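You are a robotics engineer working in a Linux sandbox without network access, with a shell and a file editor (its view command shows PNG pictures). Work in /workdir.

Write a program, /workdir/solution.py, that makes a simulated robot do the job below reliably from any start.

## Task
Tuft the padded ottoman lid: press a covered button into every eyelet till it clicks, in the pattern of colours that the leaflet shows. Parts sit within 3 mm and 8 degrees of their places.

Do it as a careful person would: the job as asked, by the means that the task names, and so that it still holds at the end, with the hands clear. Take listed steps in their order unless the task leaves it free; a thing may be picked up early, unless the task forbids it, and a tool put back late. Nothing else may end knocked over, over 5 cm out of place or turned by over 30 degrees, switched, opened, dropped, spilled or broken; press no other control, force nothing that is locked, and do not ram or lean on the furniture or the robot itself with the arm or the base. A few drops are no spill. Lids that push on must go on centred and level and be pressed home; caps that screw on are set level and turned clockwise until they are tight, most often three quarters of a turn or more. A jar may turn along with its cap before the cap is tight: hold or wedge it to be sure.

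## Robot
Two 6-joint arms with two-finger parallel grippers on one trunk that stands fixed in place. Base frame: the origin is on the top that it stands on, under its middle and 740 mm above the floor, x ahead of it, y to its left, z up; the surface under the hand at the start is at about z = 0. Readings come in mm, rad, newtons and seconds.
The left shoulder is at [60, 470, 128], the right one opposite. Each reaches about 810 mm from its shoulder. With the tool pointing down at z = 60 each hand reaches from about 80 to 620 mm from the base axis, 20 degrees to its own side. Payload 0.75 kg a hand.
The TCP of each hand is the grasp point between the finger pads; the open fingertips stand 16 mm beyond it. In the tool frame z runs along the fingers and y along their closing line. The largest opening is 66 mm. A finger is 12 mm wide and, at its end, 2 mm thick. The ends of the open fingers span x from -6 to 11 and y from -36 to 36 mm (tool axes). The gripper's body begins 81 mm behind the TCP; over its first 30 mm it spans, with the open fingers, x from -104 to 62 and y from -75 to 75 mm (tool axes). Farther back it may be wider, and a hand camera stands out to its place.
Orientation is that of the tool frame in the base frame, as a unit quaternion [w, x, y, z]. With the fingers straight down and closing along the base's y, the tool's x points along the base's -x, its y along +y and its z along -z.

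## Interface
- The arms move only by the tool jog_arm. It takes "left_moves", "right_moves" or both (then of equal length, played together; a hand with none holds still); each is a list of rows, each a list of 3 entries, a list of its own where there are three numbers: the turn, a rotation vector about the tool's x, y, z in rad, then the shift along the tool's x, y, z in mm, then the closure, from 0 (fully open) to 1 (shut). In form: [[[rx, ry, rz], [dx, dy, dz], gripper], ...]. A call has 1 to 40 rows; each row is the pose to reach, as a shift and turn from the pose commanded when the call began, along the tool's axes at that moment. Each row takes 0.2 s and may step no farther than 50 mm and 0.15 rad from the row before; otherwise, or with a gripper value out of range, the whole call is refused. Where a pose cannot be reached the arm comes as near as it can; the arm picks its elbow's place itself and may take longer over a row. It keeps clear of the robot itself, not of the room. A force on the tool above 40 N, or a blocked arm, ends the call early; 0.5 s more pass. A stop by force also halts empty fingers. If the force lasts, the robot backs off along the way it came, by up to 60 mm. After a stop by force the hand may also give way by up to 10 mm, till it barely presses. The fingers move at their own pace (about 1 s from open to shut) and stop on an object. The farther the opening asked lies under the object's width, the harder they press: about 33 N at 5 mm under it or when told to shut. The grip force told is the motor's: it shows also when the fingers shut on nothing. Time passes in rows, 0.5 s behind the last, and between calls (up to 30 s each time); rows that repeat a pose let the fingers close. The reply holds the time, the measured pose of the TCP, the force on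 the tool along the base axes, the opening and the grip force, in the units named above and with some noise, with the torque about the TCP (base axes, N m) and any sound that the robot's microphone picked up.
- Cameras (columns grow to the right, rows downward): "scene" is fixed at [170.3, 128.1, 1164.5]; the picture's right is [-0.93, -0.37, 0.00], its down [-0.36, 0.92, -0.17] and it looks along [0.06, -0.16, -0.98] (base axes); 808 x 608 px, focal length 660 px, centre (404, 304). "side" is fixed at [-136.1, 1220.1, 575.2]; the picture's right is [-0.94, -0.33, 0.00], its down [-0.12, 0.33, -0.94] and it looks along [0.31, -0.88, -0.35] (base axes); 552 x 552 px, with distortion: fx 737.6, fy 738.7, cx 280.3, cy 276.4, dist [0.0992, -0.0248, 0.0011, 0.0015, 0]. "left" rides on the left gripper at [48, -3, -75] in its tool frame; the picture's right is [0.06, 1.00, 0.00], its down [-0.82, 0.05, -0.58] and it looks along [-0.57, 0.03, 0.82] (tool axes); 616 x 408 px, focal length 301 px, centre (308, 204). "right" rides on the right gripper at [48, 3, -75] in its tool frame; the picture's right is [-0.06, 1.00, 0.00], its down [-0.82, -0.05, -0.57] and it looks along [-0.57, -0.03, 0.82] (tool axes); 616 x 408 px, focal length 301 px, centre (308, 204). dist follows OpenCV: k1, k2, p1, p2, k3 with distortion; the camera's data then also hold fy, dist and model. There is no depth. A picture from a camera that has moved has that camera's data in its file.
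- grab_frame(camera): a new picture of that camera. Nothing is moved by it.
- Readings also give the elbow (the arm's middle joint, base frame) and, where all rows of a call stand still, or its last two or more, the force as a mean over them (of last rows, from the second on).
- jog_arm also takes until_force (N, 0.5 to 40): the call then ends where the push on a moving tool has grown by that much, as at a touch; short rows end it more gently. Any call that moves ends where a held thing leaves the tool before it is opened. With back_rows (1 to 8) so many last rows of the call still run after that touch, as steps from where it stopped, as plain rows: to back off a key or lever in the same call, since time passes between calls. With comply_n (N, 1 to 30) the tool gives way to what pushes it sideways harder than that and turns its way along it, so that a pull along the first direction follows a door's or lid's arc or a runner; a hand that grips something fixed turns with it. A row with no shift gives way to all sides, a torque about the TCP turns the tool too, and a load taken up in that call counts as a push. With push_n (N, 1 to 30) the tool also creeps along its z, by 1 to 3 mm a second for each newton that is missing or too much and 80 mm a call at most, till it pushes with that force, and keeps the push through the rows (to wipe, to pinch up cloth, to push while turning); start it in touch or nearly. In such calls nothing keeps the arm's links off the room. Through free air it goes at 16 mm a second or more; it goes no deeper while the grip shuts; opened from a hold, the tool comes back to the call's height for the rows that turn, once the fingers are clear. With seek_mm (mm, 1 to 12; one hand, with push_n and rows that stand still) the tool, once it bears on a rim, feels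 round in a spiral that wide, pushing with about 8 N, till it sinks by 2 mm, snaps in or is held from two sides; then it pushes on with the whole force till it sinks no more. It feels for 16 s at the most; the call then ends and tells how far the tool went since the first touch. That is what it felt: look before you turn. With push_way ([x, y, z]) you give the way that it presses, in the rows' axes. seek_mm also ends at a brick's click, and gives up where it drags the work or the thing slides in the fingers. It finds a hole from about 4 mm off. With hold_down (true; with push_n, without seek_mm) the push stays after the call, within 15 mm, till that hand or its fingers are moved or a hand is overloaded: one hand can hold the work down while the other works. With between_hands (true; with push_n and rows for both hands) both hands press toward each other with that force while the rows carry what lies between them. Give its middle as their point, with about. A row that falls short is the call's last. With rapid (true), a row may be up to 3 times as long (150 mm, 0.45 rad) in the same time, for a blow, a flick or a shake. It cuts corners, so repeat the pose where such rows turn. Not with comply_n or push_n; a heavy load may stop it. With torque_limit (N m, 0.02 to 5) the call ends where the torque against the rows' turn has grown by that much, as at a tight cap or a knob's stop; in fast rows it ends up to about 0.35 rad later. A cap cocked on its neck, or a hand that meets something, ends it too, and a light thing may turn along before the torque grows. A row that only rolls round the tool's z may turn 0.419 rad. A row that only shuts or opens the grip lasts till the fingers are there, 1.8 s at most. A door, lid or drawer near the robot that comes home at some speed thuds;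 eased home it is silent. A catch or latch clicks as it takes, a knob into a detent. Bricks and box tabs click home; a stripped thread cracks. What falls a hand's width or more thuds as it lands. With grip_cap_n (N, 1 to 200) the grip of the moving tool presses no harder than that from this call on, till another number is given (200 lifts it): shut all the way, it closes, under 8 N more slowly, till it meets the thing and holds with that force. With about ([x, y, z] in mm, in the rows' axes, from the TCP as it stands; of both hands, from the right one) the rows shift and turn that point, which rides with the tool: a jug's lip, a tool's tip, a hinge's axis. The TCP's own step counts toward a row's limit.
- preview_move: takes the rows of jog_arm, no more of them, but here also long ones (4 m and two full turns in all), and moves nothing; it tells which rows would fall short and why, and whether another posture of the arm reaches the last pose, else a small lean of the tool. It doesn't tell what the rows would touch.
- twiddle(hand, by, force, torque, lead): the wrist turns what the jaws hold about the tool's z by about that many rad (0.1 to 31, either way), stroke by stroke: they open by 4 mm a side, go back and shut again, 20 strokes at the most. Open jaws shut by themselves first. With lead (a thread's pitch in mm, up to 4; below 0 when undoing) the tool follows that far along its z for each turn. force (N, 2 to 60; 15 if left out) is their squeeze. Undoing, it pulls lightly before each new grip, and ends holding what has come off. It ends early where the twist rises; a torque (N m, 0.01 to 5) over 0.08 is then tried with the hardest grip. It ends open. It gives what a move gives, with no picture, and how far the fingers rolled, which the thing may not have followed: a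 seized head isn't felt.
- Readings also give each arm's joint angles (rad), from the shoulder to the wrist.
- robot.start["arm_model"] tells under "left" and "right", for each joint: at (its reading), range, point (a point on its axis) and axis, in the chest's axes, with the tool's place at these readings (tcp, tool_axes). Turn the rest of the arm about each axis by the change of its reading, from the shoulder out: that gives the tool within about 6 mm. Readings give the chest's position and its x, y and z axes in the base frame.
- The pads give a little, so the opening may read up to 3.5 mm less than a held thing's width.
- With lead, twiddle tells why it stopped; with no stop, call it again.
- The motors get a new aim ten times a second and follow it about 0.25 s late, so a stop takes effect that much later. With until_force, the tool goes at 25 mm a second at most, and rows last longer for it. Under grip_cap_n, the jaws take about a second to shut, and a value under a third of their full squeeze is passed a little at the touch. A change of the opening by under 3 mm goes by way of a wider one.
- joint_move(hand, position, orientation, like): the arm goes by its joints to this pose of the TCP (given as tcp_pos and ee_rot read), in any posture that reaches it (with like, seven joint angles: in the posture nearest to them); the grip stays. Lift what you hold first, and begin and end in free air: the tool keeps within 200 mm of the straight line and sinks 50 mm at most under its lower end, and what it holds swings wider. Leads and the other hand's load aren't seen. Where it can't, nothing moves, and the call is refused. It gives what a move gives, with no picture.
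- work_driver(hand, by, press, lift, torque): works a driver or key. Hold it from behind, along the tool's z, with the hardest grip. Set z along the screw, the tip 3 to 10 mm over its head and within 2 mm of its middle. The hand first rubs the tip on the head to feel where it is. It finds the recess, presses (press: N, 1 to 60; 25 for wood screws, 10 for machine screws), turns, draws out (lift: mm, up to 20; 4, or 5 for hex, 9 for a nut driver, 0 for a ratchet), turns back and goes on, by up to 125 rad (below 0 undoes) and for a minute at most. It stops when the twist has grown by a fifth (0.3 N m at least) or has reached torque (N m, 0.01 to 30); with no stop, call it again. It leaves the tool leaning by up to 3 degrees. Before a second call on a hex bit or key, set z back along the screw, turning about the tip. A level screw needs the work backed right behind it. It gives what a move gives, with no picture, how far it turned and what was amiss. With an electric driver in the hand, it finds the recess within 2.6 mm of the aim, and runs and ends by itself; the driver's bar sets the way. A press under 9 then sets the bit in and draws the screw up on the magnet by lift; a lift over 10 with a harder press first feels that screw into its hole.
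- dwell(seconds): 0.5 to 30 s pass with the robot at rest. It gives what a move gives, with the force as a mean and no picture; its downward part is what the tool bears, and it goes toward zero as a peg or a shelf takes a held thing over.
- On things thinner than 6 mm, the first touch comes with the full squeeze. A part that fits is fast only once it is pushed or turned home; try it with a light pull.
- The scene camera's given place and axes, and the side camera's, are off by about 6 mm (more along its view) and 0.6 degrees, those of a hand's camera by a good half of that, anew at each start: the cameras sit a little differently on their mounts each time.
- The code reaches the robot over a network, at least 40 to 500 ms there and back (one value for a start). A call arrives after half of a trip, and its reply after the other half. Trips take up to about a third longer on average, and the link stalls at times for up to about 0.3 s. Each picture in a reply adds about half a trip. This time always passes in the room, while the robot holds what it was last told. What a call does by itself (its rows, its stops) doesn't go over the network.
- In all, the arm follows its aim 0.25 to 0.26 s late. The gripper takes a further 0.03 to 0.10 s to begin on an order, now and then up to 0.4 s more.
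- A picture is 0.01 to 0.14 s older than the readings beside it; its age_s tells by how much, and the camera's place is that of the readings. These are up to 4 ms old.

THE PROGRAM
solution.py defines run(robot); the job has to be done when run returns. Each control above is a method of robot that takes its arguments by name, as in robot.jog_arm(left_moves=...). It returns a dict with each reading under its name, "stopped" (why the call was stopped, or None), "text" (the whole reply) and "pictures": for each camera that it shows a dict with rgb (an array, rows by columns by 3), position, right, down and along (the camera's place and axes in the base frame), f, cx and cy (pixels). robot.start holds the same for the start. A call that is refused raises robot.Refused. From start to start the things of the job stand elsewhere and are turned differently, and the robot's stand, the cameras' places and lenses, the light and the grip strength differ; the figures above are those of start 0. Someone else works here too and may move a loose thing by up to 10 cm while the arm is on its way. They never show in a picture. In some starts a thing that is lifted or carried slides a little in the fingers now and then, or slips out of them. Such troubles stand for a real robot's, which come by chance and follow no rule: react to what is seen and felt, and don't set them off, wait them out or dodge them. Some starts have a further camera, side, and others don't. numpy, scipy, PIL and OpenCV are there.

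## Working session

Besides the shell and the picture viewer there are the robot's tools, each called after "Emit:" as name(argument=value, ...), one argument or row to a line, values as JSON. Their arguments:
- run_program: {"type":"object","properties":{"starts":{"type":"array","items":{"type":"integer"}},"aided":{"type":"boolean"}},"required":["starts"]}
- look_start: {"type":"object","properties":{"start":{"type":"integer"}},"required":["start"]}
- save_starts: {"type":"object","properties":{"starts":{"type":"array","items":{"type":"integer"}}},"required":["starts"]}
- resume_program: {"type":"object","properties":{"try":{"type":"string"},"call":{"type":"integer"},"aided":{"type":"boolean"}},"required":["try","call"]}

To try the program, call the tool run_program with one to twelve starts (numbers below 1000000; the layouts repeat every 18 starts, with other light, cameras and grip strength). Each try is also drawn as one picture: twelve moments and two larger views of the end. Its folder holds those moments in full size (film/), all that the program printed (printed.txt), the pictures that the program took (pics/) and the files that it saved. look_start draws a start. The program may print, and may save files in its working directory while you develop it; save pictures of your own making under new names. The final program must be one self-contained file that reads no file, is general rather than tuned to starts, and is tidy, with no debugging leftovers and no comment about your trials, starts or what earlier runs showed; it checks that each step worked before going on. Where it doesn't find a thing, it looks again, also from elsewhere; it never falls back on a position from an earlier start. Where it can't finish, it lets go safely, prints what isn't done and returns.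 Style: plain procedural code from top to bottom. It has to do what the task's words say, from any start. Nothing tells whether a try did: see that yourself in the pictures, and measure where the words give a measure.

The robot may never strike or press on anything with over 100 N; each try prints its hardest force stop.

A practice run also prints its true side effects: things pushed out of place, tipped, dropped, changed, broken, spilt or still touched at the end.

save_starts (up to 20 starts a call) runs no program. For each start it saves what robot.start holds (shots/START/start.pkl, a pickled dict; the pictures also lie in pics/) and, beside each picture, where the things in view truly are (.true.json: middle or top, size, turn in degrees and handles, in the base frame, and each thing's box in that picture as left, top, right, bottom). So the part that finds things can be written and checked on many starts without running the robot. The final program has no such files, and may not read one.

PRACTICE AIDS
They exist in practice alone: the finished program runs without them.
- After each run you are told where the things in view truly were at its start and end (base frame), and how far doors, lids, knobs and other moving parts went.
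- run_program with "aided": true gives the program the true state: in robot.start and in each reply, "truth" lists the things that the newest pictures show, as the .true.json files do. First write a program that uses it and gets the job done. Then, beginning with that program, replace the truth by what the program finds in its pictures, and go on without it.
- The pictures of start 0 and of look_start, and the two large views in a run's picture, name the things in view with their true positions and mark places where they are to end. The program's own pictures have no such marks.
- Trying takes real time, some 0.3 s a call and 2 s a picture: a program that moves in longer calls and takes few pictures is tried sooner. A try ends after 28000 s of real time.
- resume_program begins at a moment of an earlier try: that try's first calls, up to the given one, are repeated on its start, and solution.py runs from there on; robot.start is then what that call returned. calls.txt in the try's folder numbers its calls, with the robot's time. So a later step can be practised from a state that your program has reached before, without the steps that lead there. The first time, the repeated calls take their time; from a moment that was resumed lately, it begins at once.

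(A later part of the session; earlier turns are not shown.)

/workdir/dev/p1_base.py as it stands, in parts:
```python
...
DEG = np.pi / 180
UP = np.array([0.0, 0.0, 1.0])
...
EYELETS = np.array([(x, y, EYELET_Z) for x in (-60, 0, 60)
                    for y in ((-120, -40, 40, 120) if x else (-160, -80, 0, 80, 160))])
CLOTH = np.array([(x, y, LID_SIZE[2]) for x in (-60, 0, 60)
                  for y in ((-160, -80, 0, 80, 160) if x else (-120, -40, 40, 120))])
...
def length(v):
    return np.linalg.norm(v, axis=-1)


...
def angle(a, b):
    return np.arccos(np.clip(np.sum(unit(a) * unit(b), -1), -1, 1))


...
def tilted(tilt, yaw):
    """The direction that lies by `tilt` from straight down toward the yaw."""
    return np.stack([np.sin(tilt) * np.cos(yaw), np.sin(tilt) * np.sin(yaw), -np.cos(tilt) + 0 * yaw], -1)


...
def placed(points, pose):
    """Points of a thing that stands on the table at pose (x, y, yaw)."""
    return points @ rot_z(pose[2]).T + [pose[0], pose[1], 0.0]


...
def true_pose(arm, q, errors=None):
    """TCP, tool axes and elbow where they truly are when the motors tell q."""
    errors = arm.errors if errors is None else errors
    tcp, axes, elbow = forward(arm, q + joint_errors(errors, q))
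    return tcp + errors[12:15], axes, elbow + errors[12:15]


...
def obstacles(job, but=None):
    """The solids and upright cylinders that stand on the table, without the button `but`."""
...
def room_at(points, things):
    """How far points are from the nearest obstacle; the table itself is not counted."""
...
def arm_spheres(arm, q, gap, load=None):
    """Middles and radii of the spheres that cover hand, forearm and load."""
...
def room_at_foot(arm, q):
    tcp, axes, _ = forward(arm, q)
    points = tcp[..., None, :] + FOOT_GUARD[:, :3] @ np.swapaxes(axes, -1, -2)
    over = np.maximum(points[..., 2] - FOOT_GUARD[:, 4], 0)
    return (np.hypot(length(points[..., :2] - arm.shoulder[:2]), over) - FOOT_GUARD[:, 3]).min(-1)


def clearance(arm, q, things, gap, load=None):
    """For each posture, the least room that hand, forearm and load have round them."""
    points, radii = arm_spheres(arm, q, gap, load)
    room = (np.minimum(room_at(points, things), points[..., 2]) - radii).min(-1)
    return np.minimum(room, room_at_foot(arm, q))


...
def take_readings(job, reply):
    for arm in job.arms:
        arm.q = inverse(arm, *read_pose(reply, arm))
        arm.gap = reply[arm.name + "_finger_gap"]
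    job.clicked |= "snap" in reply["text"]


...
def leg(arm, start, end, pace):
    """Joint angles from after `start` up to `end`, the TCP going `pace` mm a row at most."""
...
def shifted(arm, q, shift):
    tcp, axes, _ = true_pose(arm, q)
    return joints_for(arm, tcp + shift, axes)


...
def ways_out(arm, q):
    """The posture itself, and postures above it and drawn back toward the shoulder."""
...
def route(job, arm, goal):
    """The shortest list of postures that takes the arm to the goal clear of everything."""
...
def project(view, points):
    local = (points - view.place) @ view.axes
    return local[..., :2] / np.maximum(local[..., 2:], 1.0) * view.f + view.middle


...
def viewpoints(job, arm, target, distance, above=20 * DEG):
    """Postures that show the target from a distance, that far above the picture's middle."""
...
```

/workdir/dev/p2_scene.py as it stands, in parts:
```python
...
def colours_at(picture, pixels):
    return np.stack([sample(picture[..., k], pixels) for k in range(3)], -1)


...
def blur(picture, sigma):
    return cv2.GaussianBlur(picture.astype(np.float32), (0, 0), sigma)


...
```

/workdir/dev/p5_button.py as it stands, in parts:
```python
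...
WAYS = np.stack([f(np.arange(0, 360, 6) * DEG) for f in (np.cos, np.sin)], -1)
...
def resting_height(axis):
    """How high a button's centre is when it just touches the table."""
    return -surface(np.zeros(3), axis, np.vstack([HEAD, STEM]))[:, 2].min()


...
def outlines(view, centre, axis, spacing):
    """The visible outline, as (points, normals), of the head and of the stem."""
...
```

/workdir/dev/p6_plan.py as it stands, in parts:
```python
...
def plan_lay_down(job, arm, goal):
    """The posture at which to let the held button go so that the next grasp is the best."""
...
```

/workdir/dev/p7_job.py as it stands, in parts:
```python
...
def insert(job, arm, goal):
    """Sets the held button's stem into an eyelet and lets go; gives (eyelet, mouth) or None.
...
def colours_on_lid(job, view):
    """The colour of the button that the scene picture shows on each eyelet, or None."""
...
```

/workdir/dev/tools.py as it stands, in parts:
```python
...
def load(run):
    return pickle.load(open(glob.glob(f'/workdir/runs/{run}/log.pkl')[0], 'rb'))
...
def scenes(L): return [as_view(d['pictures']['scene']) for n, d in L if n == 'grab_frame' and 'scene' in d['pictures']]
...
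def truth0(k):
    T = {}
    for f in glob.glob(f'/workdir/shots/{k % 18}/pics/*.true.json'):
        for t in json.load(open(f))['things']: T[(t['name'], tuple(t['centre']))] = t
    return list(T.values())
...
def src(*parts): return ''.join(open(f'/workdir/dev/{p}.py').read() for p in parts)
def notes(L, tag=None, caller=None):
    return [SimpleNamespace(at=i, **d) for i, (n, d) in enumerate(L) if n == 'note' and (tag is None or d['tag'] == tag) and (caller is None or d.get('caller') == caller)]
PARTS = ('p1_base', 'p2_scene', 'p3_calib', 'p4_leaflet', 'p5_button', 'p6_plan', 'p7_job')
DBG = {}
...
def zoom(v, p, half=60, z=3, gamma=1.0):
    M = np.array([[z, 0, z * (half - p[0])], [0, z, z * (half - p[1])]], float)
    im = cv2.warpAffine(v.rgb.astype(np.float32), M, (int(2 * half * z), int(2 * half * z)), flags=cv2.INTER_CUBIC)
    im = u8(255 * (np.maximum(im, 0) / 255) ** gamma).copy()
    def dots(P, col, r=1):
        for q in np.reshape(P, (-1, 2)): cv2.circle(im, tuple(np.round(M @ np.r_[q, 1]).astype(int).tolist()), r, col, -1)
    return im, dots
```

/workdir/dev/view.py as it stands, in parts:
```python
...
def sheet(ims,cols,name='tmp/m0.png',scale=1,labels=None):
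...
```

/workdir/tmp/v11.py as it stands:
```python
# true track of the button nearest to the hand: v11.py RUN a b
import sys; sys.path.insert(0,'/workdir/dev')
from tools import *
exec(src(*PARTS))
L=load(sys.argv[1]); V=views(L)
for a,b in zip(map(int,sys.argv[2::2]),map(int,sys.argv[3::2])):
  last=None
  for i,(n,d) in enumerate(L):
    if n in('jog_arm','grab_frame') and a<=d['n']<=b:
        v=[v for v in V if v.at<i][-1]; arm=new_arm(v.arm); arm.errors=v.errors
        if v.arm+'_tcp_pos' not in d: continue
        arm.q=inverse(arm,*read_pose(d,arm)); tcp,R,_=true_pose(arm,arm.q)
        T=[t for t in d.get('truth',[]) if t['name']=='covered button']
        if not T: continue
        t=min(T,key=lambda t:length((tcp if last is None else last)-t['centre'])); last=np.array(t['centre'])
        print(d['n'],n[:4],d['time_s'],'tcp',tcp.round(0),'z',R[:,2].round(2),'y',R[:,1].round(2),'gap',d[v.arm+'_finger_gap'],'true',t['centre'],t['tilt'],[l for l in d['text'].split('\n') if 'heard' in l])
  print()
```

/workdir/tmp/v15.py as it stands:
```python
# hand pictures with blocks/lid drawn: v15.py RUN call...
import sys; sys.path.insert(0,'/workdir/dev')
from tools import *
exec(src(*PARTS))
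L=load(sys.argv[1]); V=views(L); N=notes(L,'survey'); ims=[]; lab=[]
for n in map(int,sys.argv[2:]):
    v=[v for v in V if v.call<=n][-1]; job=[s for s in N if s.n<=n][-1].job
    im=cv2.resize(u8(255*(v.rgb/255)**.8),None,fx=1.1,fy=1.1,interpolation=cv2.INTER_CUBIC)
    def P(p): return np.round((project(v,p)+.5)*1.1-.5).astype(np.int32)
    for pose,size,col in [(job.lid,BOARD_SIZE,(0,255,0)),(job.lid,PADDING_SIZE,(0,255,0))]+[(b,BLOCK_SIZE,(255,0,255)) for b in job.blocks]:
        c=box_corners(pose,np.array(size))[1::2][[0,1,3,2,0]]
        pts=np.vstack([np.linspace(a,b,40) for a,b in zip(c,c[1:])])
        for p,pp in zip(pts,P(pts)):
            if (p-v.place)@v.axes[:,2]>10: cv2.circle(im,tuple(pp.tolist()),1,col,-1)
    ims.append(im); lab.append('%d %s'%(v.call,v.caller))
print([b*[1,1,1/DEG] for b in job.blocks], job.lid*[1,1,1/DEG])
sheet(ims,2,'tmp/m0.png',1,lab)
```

```bash
cd /workdir && cat > tmp/v16.py <<'E'
# fits of several runs: v16.py RUN:call ...
import sys; sys.path.insert(0,'/workdir/dev')
from tools import *
exec(src(*PARTS))
ims=[];lab=[]; cache={}
for a in sys.argv[1:]:
    run,calls=a.split(':'); L=load(run); F=notes(L,'fit_button')
    for n in map(int,calls.split(',')):
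        f=[f for f in F if f.n<=n][-1]
        T=[d for k,d in L[:f.at] if k=='grab_frame'][-1].get('truth',[]); T=[t for t in T if t['name']=='covered button']
        v=f.view; c,ax=f.pose; s=v.f/length(c-v.place)
        t=min(T,key=lambda t:length(c-t['centre'])) if T else None
        print(run,f.n,f.caller,'share %.2f'%f.share,'logs',f.logs-f.logs[1],'fit',c.round(1),'t%.0f'%(angle(ax,-UP)/DEG),'rough',f.rough[0].round(1),'mid',(c+6.85*ax).round(1),t and (t['centre'],t['tilt']),'dist %.0f'%length(c-v.place))
        im,dots=zoom(v,project(v,c+5*ax),int(26*s),200/int(26*s),0.8)
        for part in outlines(v,c,ax,2.5): dots(part[0],(0,255,0))
        for e in f.edges: dots(e,(255,255,0),2)
        ims.append(cv2.resize(im,(400,400))); lab.append('%s %d %s %.2f'%(run[9:],f.n,f.caller,f.share))
sheet(ims,4,'tmp/m0.png',1,lab)
E
grep -n "inspect\|measure_hold False" runs/013_start1/trace.txt | sed -n 4,6p; grep -h "measure_hold False" runs/013_start{2,5,16}/trace.txt; python3 tmp/v16.py 013_start1:114,121 013_start16:314,316,323,326,334,344,502 013_start2:368 013_start5:161,164
```

```text
34: 111  277 inspect True left red [ 49.7 300.2  -7.8] t178 y-180
36: 118  298 inspect True left red [ 49.7 297.5 -11.3] t176 y-178
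38: 125  320 inspect True left red [ 49.3 300.7  -7.9] t178 y180
 365  830 measure_hold False [ 1.   0.  14.5] s150 y0.00
 368  840 measure_hold False [ 1.   0.  14.5] s150 y0.00
 159  426 measure_hold False [ 1.   0.  14.5] s172 y0.00
 161  440 measure_hold False [ 1.   0.  14.5] s172 y0.00
 323  685 measure_hold False [ 1.   0.  14.5] s165 y0.00
 325  692 measure_hold False [ 1.   0.  14.5] s165 y0.00
 500 1134 measure_hold False [ 1.   0.  14.5] s158 y0.00
 503 1149 measure_hold False [ 1.   0.  14.5] s158 y0.00
013_start1 111 inspect share 0.94 logs [0.74 0.   0.1 ] fit [ 49.7 300.2  -7.8] t178 rough [ 49.1 300.1   8. ] mid [ 49.4 300.2  -1. ] ([47.0, 300.0, 12.0], 180) dist 205
013_start1 118 inspect share 0.99 logs [0.72 0.   0.05] fit [ 49.7 297.5 -11.3] t176 rough [ 48.6 300.7   7.7] mid [ 49.3 297.5  -4.4] ([47.0, 300.0, 12.0], 180) dist 233
013_start16 313 inspect share 0.99 logs [-0.03  0.    0.05] fit [114.9 -81.3   1. ] t180 rough [115.  -80.9   8. ] mid [114.9 -81.3   7.9] ([118.0, -81.0, 12.0], 180) dist 193
013_start16 313 inspect share 0.99 logs [-0.03  0.    0.05] fit [114.9 -81.3   1. ] t180 rough [115.  -80.9   8. ] mid [114.9 -81.3   7.9] ([118.0, -81.0, 12.0], 180) dist 193
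013_start16 323 measure_hold share 0.17 logs [ 0.14  0.   -0.01] fit [119.3 -82.   40.2] t176 rough [119.9 -82.1  41.4] mid [119.7 -81.7  47.1] ([116.0, -83.0, 55.0], 161) dist 103
013_start16 325 measure_hold share 0.34 logs [-0.01  0.    0.09] fit [  95.  -140.1   42. ] t171 rough [  97.4 -140.3   40.9] mid [  95.7 -140.9   48.7] ([94.0, -144.0, 54.0], 161) dist 101
013_start16 325 measure_hold share 0.34 logs [-0.01  0.    0.09] fit [  95.  -140.1   42. ] t171 rough [  97.4 -140.3   40.9] mid [  95.7 -140.9   48.7] ([94.0, -144.0, 54.0], 161) dist 101
013_start16 342 pick share 1.00 logs [-0.02  0.    0.03] fit [  85.9 -144.     4.2] t180 rough [  85.4 -143.8    0.2] mid [  85.9 -144.    11. ] ([88.0, -143.0, 12.0], 180) dist 136
013_start16 500 measure_hold share 0.16 logs [-0.05  0.    0.1 ] fit [131.2 -86.7  43.1] t176 rough [131.9 -85.5  42.3] mid [130.7 -86.6  50. ] ([130.0, -90.0, 56.0], 164) dist 101
013_start2 368 measure_hold share 0.26 logs [-0.05  0.    0.08] fit [  87.9 -138.9   48.3] t76 rough [  91.1 -139.4   49.6] mid [  94.2 -141.1   46.6] ([103.0, -147.0, 44.0], 95) dist 99
013_start5 161 measure_hold share 0.16 logs [ 0.26  0.   -0.04] fit [ 92.4 123.1  35.7] t121 rough [ 93.2 122.7  35.3] mid [ 92.5 117.2  39.2] ([91.0, 123.0, 56.0], 106) dist 101
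013_start5 161 measure_hold share 0.16 logs [ 0.26  0.   -0.04] fit [ 92.4 123.1  35.7] t121 rough [ 93.2 122.7  35.3] mid [ 92.5 117.2  39.2] ([91.0, 123.0, 56.0], 106) dist 101
```

View /workdir/tmp/m0.png

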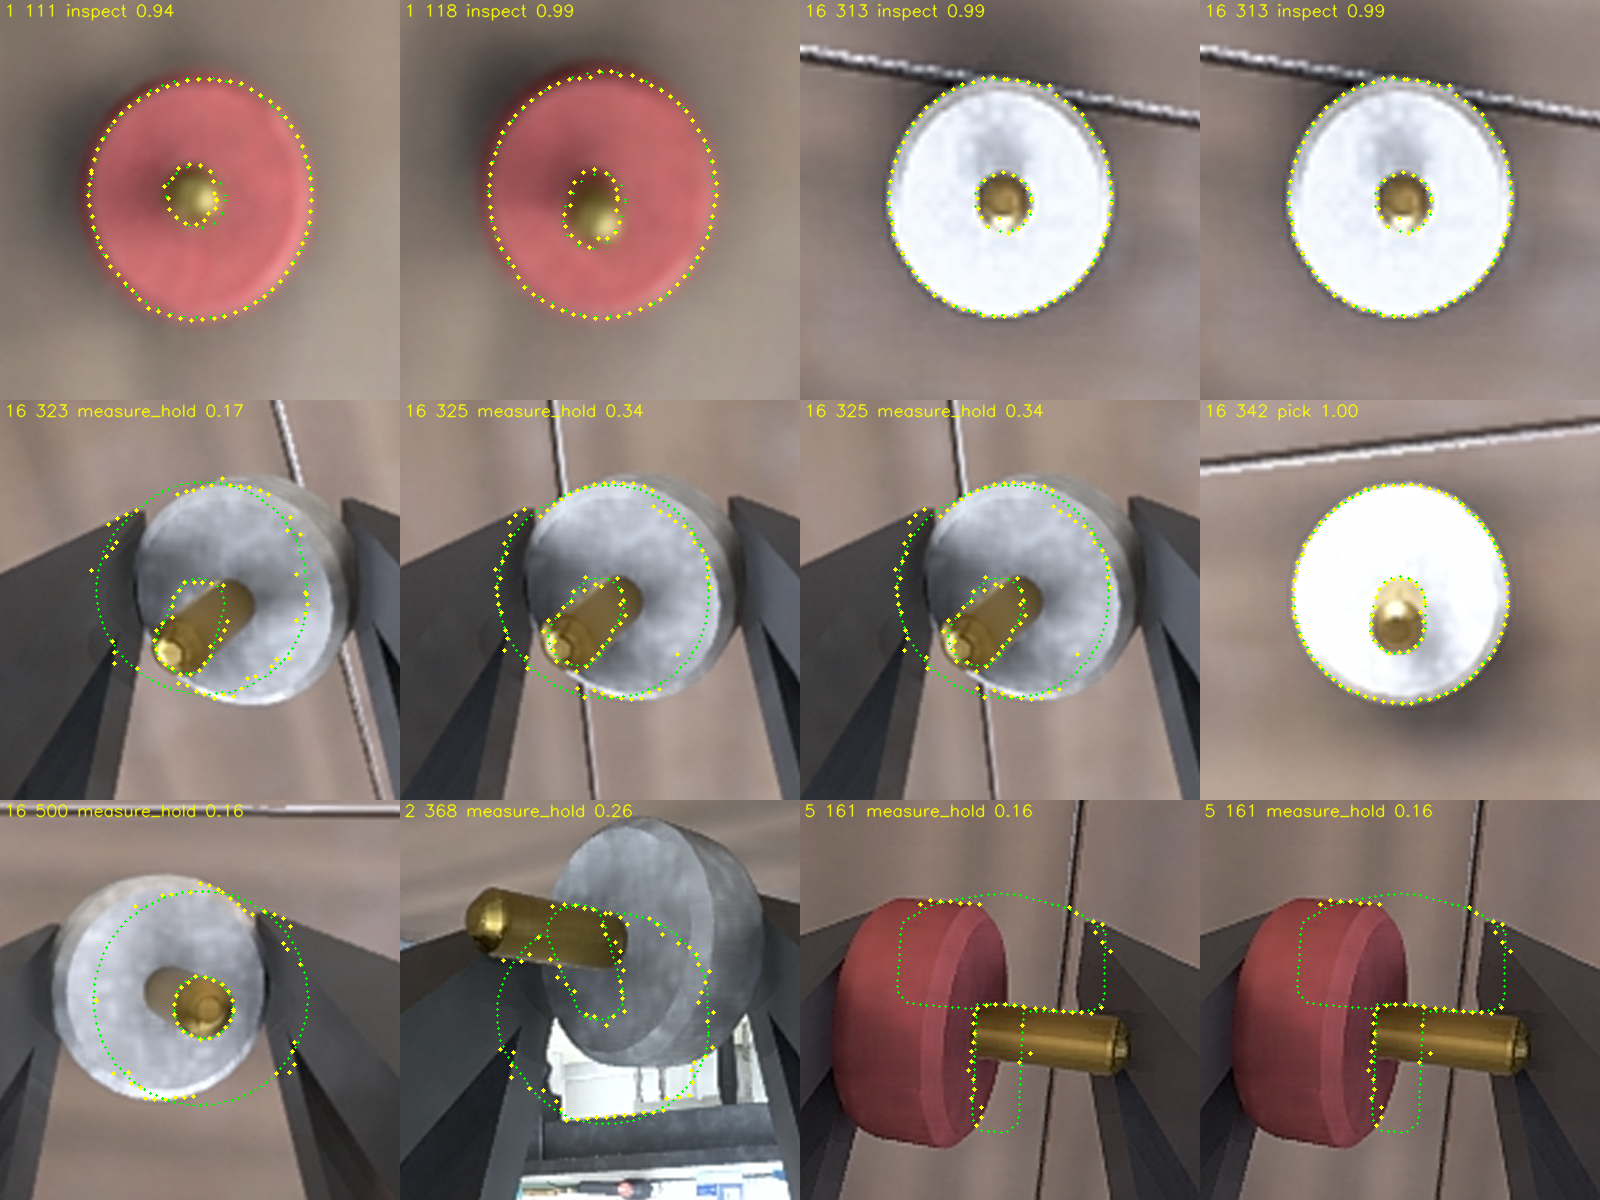

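```bash
cd /workdir && cat > tmp/t23.py <<'E'
import sys; sys.path.insert(0,'/workdir/dev')
from tools import *
from collections import Counter
exec(src(*PARTS))
C=Counter()
for run in glob.glob('runs/013*'):
    L=load(run[5:]); seen=set()
    for n,d in L:
        if n=='grab_frame' and 'scene' in d['pictures']:
            for t in d.get('truth',[]):
                if t['name']=='covered button' and t['centre'][2]<35 and tuple(t['centre']) not in seen:
                    seen.add(tuple(t['centre'])); C[(t['tilt'],t['centre'][2])]+=1
for k in range(18):
    for t in truth0(k):
        if t['name']=='covered button': C[(t['tilt'],t['centre'][2])]+=1
for (tilt,z),n in sorted(C.items()):
    ax=tilted(tilt*DEG,0.); print(tilt,z,n,'model mid %.1f'%(resting_height(ax)+6.85*ax[2]),end=' | ')
E
python3 tmp/t23.py; python3 tmp/v11.py 013_start16 315 332 | cut -c1-150;  python3 tmp/v11.py 013_start5 152 160 | cut -c1-150
```

```text
0 15.0 292 model mid 14.8 | 0 21.0 2 model mid 14.8 | 1 21.0 2 model mid 14.9 | 4 21.0 2 model mid 14.9 | 6 21.0 2 model mid 15.0 | 7 20.0 2 model mid 15.0 | 10 20.0 2 model mid 14.9 | 58 10.0 12 model mid 9.9 | 59 10.0 16 model mid 10.0 | 97 13.0 24 model mid 14.2 | 150 16.0 2 model mid 16.1 | 165 15.0 12 model mid 15.1 | 180 12.0 8 model mid 14.8 | 316 jog_ 675.3 tcp [168. 691. 332.] z [ 0.01 -0.03 -1.  ] y [-0.92  0.4  -0.02] gap 66.1 true [395.0, 430.0, 13.0] 97 []
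317 jog_ 677.8 tcp [168. 691. 332.] z [ 0.01 -0.03 -1.  ] y [-0.92  0.4  -0.02] gap 66.1 true [395.0, 430.0, 13.0] 97 []
319 jog_ 679.8 tcp [120. -76.  38.] z [-0.06 -0.25 -0.97] y [-0.97  0.22  0.  ] gap 46.0 true [395.0, 430.0, 13.0] 97 []
320 jog_ 681.8 tcp [116. -78.  17.] z [-0.06 -0.26 -0.96] y [-0.98  0.22  0.  ] gap 46.0 true [395.0, 430.0, 13.0] 97 []
321 jog_ 683.1 tcp [115. -78.  16.] z [-0.06 -0.25 -0.97] y [-0.98  0.22  0.01] gap 24.3 true [395.0, 430.0, 13.0] 97 []
322 jog_ 684.7 tcp [114. -79.  54.] z [-0.06 -0.26 -0.96] y [-0.98  0.22  0.01] gap 24.3 true [395.0, 430.0, 13.0] 97 []
324 jog_ 692.0 tcp [  91. -140.   53.] z [-0.   -0.18 -0.98] y [-1.    0.01  0.  ] gap 24.4 true [395.0, 430.0, 13.0] 97 []
326 jog_ 696.1 tcp [  91. -140.   17.] z [-0.   -0.17 -0.98] y [-1. -0.  0.] gap 24.4 true [395.0, 430.0, 13.0] 97 []
327 jog_ 697.1 tcp [  91. -140.   16.] z [ 0.   -0.17 -0.98] y [-1.  0. -0.] gap 40.4 true [395.0, 430.0, 13.0] 97 []
328 jog_ 698.8 tcp [  90. -141.   55.] z [ 0.   -0.18 -0.98] y [-1. -0. -0.] gap 40.4 true [395.0, 430.0, 13.0] 97 []
329 jog_ 703.9 tcp [ 318. -568.  263.] z [-0.04  0.01 -1.  ] y [ 0.31  0.95 -0.  ] gap 40.4 true [395.0, 430.0, 13.0] 97 []
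330 jog_ 706.0 tcp [ 173. -694.  330.] z [ 0.01 -0.01 -1.  ] y [ 0.89  0.46 -0.  ] gap 40.4 true [395.0, 430.0, 13.0] 97 []

153 jog_ 418.3 tcp [418. 426.  53.] z [ 0.13  0.07 -0.99] y [ 0.49 -0.87  0.  ] gap 46.3 true [424.0, 422.0, 12.0] 180 []
155 jog_ 420.8 tcp [423. 422.  37.] z [ 0.14  0.06 -0.99] y [ 0.49 -0.87  0.01] gap 46.3 true [424.0, 422.0, 12.0] 180 []
156 jog_ 423.1 tcp [419. 422.  17.] z [ 0.13  0.06 -0.99] y [ 0.49 -0.87  0.01] gap 46.3 true [424.0, 422.0, 12.0] 180 []
157 jog_ 424.5 tcp [419. 423.  16.] z [ 0.13  0.07 -0.99] y [ 0.49 -0.87  0.01] gap 24.1 true [423.0, 423.0, 23.0] 106 []
158 jog_ 426.4 tcp [418. 423.  55.] z [ 0.13  0.07 -0.99] y [ 0.5  -0.87  0.01] gap 24.1 true [422.0, 423.0, 63.0] 106 []
160 jog_ 439.8 tcp [ 91. 120.  50.] z [ 0.    0.05 -1.  ] y [1. 0. 0.] gap 24.1 true [303.0, 420.0, 15.0] 0 []
```

```bash
cd /workdir && sed -n '/^ 357/,/^ 377/p' runs/013_start16/trace.txt | cut -c1-150; sed -n '/^ 283/,/^ 296/p' runs/013_start5/trace.txt | cut -c1-150; cat tmp/v8.py; python3 tmp/v8.py 013_start5 288 296 | cut -c1-200;  python3 tmp/v8.py 013_start16 366 372 | cut -c1-200
```

```text
 357  778 ---- work_on white [128. -90.  22.] score 1.27 loose 3 seated 10
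 359  789 inspect True left white [126.1 -90.1   3.1] t166 y74
 364  801 line_up True [ 0.3  1.  -2.6]
 365  803 descend 2.5 [ 1.1 -0.9]
 368  806 measure_hold True [ 1.6 -0.  16.2] s165 y-0.04
 368  806 pick True left [ 1.   0.  14.5] s165 y0.00 gap 46 cost 30.2 direct False -> 24.2
 368  806 plan_lay_down True
 368  806 travel False
 370  814 measure_hold True [ 1.6  0.  16.1] s165 y-0.04
 371  818 descend 0.0 [0.2 0.4]
 377  832 ---- work_on white [128. -90.  22.] score 1.09 loose 3 seated 10
import sys; sys.path.insert(0,'/workdir/dev')
from tools import *
exec(src(*PARTS))
L=load(sys.argv[1]); a,b=int(sys.argv[2]),int(sys.argv[3])
for i,(n,d) in enumerate(L):
    if n=='note' and d['tag']=='move' and a<=d['n']<=b:
        m=SimpleNamespace(**d); arm=new_arm(m.arm); r=L[i-1][1] if L[i-1][0]!='note' else {}
        print(m.n,m.arm[0],m.caller,'stopped' if m.stopped else '','goal',forward(arm,m.stops[-1])[0].round(0),'q-goal',((m.q-m.stops[-1])*1000).round(0),'cmd-q',((m.cmd-m.q)*1000).round(0),'F',r.get(m.arm+'_wrist_force'))
    elif n in('joint_move',) and a<=d['n']<=b: print(d['n'],n,d['kw']['hand'],d[d['kw']['hand']+'_tcp_pos'],np.round(d['kw']['position']))
289 r follow_route  goal [ 170. -695.  333.] q-goal [-5.  3. -4.  1. -1. -8.] cmd-q [  3. -19.   1.  -4.   5.  11.] F [1.7, -5.2, 4.1]
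290 joint_move right [169.4, -696.0, 332.5] [ 170. -695.  333.]
295 l follow_route  goal [ 118. -139.  135.] q-goal [  8.  18. -28.   1.  15.  -0.] cmd-q [ -6. -21.  13.   2. -19.   3.] F [-2.1, 11.2, -2.5]
367 l rise  goal [124. -98.  58.] q-goal [ 1. -0. -5.  2.  4.  2.] cmd-q [ -0. -37. -25.   2.  12.  -2.] F [0.4, -3.5, -2.9]
369 l follow_route  goal [123. -97.  46.] q-goal [-1.  3. -2. -1. -2. -0.] cmd-q [  2. -41.  -1.  -1.  -2.  -3.] F [2.6, -16.1, -0.8]
371 l descend  goal [124. -97.  18.] q-goal [-0. -3.  5. -0. -2.  1.] cmd-q [ 1. -4. -6.  1. -0. -1.] F [0.1, -1.2, 5.6]
```

```bash
cd /workdir && cat > tmp/t24.py <<'E'
import sys; sys.path.insert(0,'/workdir/dev')
from tools import *
exec(src(*PARTS))
def state(L,n):
    job=[s for s in notes(L,'survey') if s.n<=n][-1].job
    r=[d for k,d in L if k in('jog_arm','joint_move') and d['n']<=n][-1]; take_readings(job,r); return job
def why(job,arm,goal):
    things,gap=obstacles(job),max(arm.gap,arm.asked_gap)
    print('from',true_pose(arm,arm.q)[0],arm.q,'to',true_pose(arm,goal)[0],goal,'ends',clearance(arm,np.array([arm.q,goal]),things,gap,arm.held),len(ways_out(arm,arm.q)),len(ways_out(arm,goal)))
    for a,b in ((arm.q,goal),(ways_out(arm,arm.q)[-1],ways_out(arm,goal)[-1])):
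        path=np.array(leg(arm,a,b,40)); pts,rad=arm_spheres(arm,path,gap,arm.held)
        for k,s in enumerate(things[0]):
            r=(room_at(pts,([s],[]))-rad).min()
            if r<15: print(' solid',k,r.round())
        for p in things[1]:
            r=(room_at(pts,([],[p]))-rad).min()
            if r<15: print(' post',p,r.round())
        print(' foot',room_at_foot(arm,path).min().round(),'floor',(pts[...,2]-rad).min().round())
    print(route(job,arm,goal) is not None,[(np.round(p),s) for p,s in job.clutter])
if __name__=='__main__':
    L=load('013_start5'); job=state(L,291); arm=job.arms[1]; c=np.array([100,-172,22.])
    o=viewpoints(job,arm,c,175); k=np.argmin(o.cost+angle(o.sight,-UP)/(8*DEG)+np.abs(o.heading)/(60*DEG)); why(job,arm,o.q[k])
    L=load('013_start16'); job=state(L,368); arm=job.arms[0]; arm.held=[v for v in notes(L,'view') if v.n==370][0].held
    goal=[w for w in notes(L,'work_on') if w.n<=368][-1].goal
    job.loose=[b for b in job.loose if length(b.centre[:2]-[128,-90])>10]
    q=plan_lay_down(job,arm,goal); print(DBG['lying']); why(job,arm,shifted(arm,q,30*UP))
E
python3 tmp/t24.py
```

```text
from [ 168.32 -697.8   330.81] [-1.12 -0.3   1.53  0.    1.91 -0.  ] to [ 106.32 -146.21  112.4 ] [1.43 0.12 1.83 0.01 1.43 0.01] ends [152.2   50.37] 5 12
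 foot 199.0 floor 95.0
 foot 182.0 floor 285.0
True [(array([ 115., -568.,    0.]), array([14., 14., 25.])), (array([ 235., -682.,    0.]), array([20.,  8., 25.])), (array([253., 482.,   0.]), array([32., 32., 25.])), (array([263., 669.,   0.]), array([140., 236., 270.])), (array([328., 483.,   0.]), array([32., 34., 25.])), (array([531., 274.,   0.]), array([18., 32., 25.])), (array([501., 412.,   0.]), array([ 82., 182., 270.])), (array([ 716., -192.,    0.]), array([ 12., 252., 270.])), (array([609., 552.,   0.]), array([224., 468., 270.]))]
namespace(centre=array([ 90. , 120. ,   8.5]), axis=array([-0.1 ,  0.24,  0.97]))
from [125.67 -92.96  60.96] [ 1.47  0.9   0.69 -0.02  1.55 -0.42] to [ 89.97 115.54  53.85] [ 1.51  0.26  1.85 -0.03  1.19 -0.14] ends [30.84 22.89] 8 12
 post (0, 0, 58, 62) 4.0
 post (-5, 0, 40, 2000) -20.0
 foot 201.0 floor 24.0
 post (-5, 0, 40, 2000) 13.0
 foot 152.0 floor 214.0
False [(array([249., 479.,   0.]), array([28., 32., 25.])), (array([324., 479.,   0.]), array([30., 32., 25.])), (array([292., 668.,   0.]), array([134., 238., 270.])), (array([618., 635.,   0.]), array([212., 302., 270.]))]
```

```bash
cd /workdir && cat > tmp/t25.py <<'E'
import sys; sys.path.insert(0,'/workdir/dev')
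from tools import *
exec(src(*PARTS))
ims=[]
for run in sys.argv[1:]:
    L=load(run); v=scenes(L)[-1]; job=notes(L,'survey')[-1].job; v.place,v.axes=job.scene
    logs = np.log(blur(v.rgb, 1.2) + 4)
    cloth = np.median(colours_at(logs, project(v, placed(CLOTH, job.lid))), 0)
    heads = placed(EYELETS, job.lid)[:, None] + np.c_[8.5 * WAYS, np.full(len(WAYS), 11.0)]
    C=np.median(colours_at(logs, project(v, heads)), 1) - cloth
    print(run,job.lid*[1,1,1/DEG],[s.job.lid.round(1)[:2].tolist() for s in notes(L,'survey')[2::6]],''.join((c or '-')[0] for c in colours_on_lid(job,v)),C[[0,1,4]].ravel())
    im,dots=zoom(v,project(v,np.r_[job.lid[:2],40]),150,1.5); dots(project(v,heads[:,::10]),(0,255,0)); ims.append(im)
sheet(ims,4,'tmp/m0.png',1,sys.argv[1:])
E
python3 tmp/t25.py 013_start12 013_start0 013_start13 013_start5; cat runs/013_start12/printed.txt | cut -c1-300
```

```text
013_start12 [315.6    0.32  -0.22] [[326.9, -1.4], [326.9, -1.4], [326.9, -1.4]] ------------- [-0.33 -0.33 -0.29 -0.61 -0.47 -0.35 -0.39 -0.64 -0.57]
013_start0 [346.04  -2.68  -0.48] [[346.0, -2.7], [346.0, -2.7], [346.0, -2.7], [346.0, -2.7]] wbbwrwrwrwbbw [ 0.41  0.44  0.53 -0.65 -0.4   0.11  0.05 -0.61 -0.5 ]
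013_start13 [340.06  52.85   0.8 ] [[340.1, 52.8], [340.1, 52.8], [340.1, 52.8], [340.1, 52.8]] wbbwrwrwrwbbw [ 0.45  0.48  0.58 -0.64 -0.4   0.11  0.08 -0.58 -0.47]
013_start5 [344.85   1.42   0.06] [[344.8, 1.4], [344.8, 1.4], [344.8, 1.4], [344.8, 1.4], [344.8, 1.4], [344.8, 1.4], [344.8, 1.4]] wbbwrwr-rwbbw [ 0.49  0.53  0.63 -0.64 -0.37  0.16  0.15 -0.55 -0.44]
Not done: no button is pressed home for white at eyelet 1, blue at eyelet 2, blue at eyelet 3, white at eyelet 4, red at eyelet 5, white at eyelet 6, red at eyelet 7, white at eyelet 8, red at eyelet 9, white at eyelet 10, blue at eyelet 11, blue at eyelet 12, white at eyelet 13.
t 928 real 1095 turns 16 fails [' 107  241 pick False left [ 1.  0. 12.] ']
```

View /workdir/tmp/m0.png

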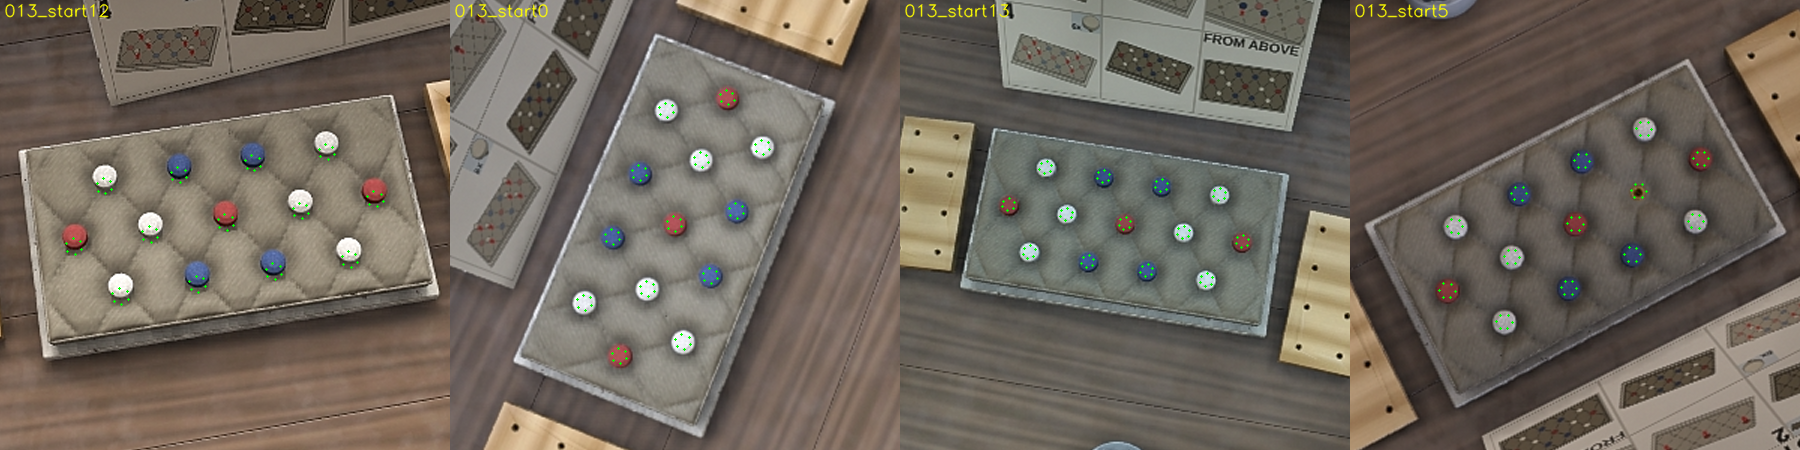

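```bash
cd /workdir && grep -n "inspect True\|find_mouth" runs/013_start5/trace.txt | tail -2; grep "find_mouth" runs/013_start1/trace.txt; python3 tmp/v16.py 013_start5:499,667,588,592,636,640,424 | cut -c1-170; cp tmp/m0.png tmp/m1.png; python3 tmp/v15.py 013_start1 429 431 433 440
```

```text
260: 669 1751 inspect True left white [234.6  22.5  13.4] t101 y-0
271: 755 1990 inspect True right white [ 236.2 -174.1    8.4] t105 y-0
 429 1027 find_mouth None
 431 1029 find_mouth None
 433 1031 find_mouth None
013_start5 498 inspect share 0.17 logs [-0.04  0.    0.06] fit [229.7 181.2  13.4] t0 rough [229.9 182.1  21.7] mid [229.7 181.2   6.5] ([285.0, 120.0, 39.0], 0) dist 183
013_start5 667 inspect share 0.21 logs [-0.04  0.    0.07] fit [228.9  24.5  21.4] t0 rough [229.5  24.9  21.7] mid [228.9  24.5  14.6] ([285.0, 40.0, 39.0], 0) dist 175
013_start5 583 inspect share 0.34 logs [-0.02  0.    0.05] fit [382.3 210.6  18.6] t63 rough [383.2 208.8  16. ] mid [383.2 216.6  15.6] ([345.0, 160.0, 39.0], 0) dist 20
013_start5 583 inspect share 0.34 logs [-0.02  0.    0.05] fit [382.3 210.6  18.6] t63 rough [383.2 208.8  16. ] mid [383.2 216.6  15.6] ([345.0, 160.0, 39.0], 0) dist 20
013_start5 616 inspect share 0.34 logs [-0.01  0.    0.03] fit [232.4 193.3  25.3] t1 rough [232.  192.3  26.4] mid [232.5 193.3  18.4] ([285.0, 120.0, 39.0], 0) dist 203
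013_start5 616 inspect share 0.34 logs [-0.01  0.    0.03] fit [232.4 193.3  25.3] t1 rough [232.  192.3  26.4] mid [232.5 193.3  18.4] ([285.0, 120.0, 39.0], 0) dist 203
013_start5 424 inspect share 0.85 logs [-0.02  0.    0.04] fit [561.4 279.9  22.3] t1 rough [561.2 279.5  22.8] mid [561.4 279.9  15.5] ([561.0, 277.0, 15.0], 0) dist 198
[array([ 345.97, -355.91,  180.  ]), array([346.97, 255.74, 180.  ])] [333.11 -62.13  -0.27]
```

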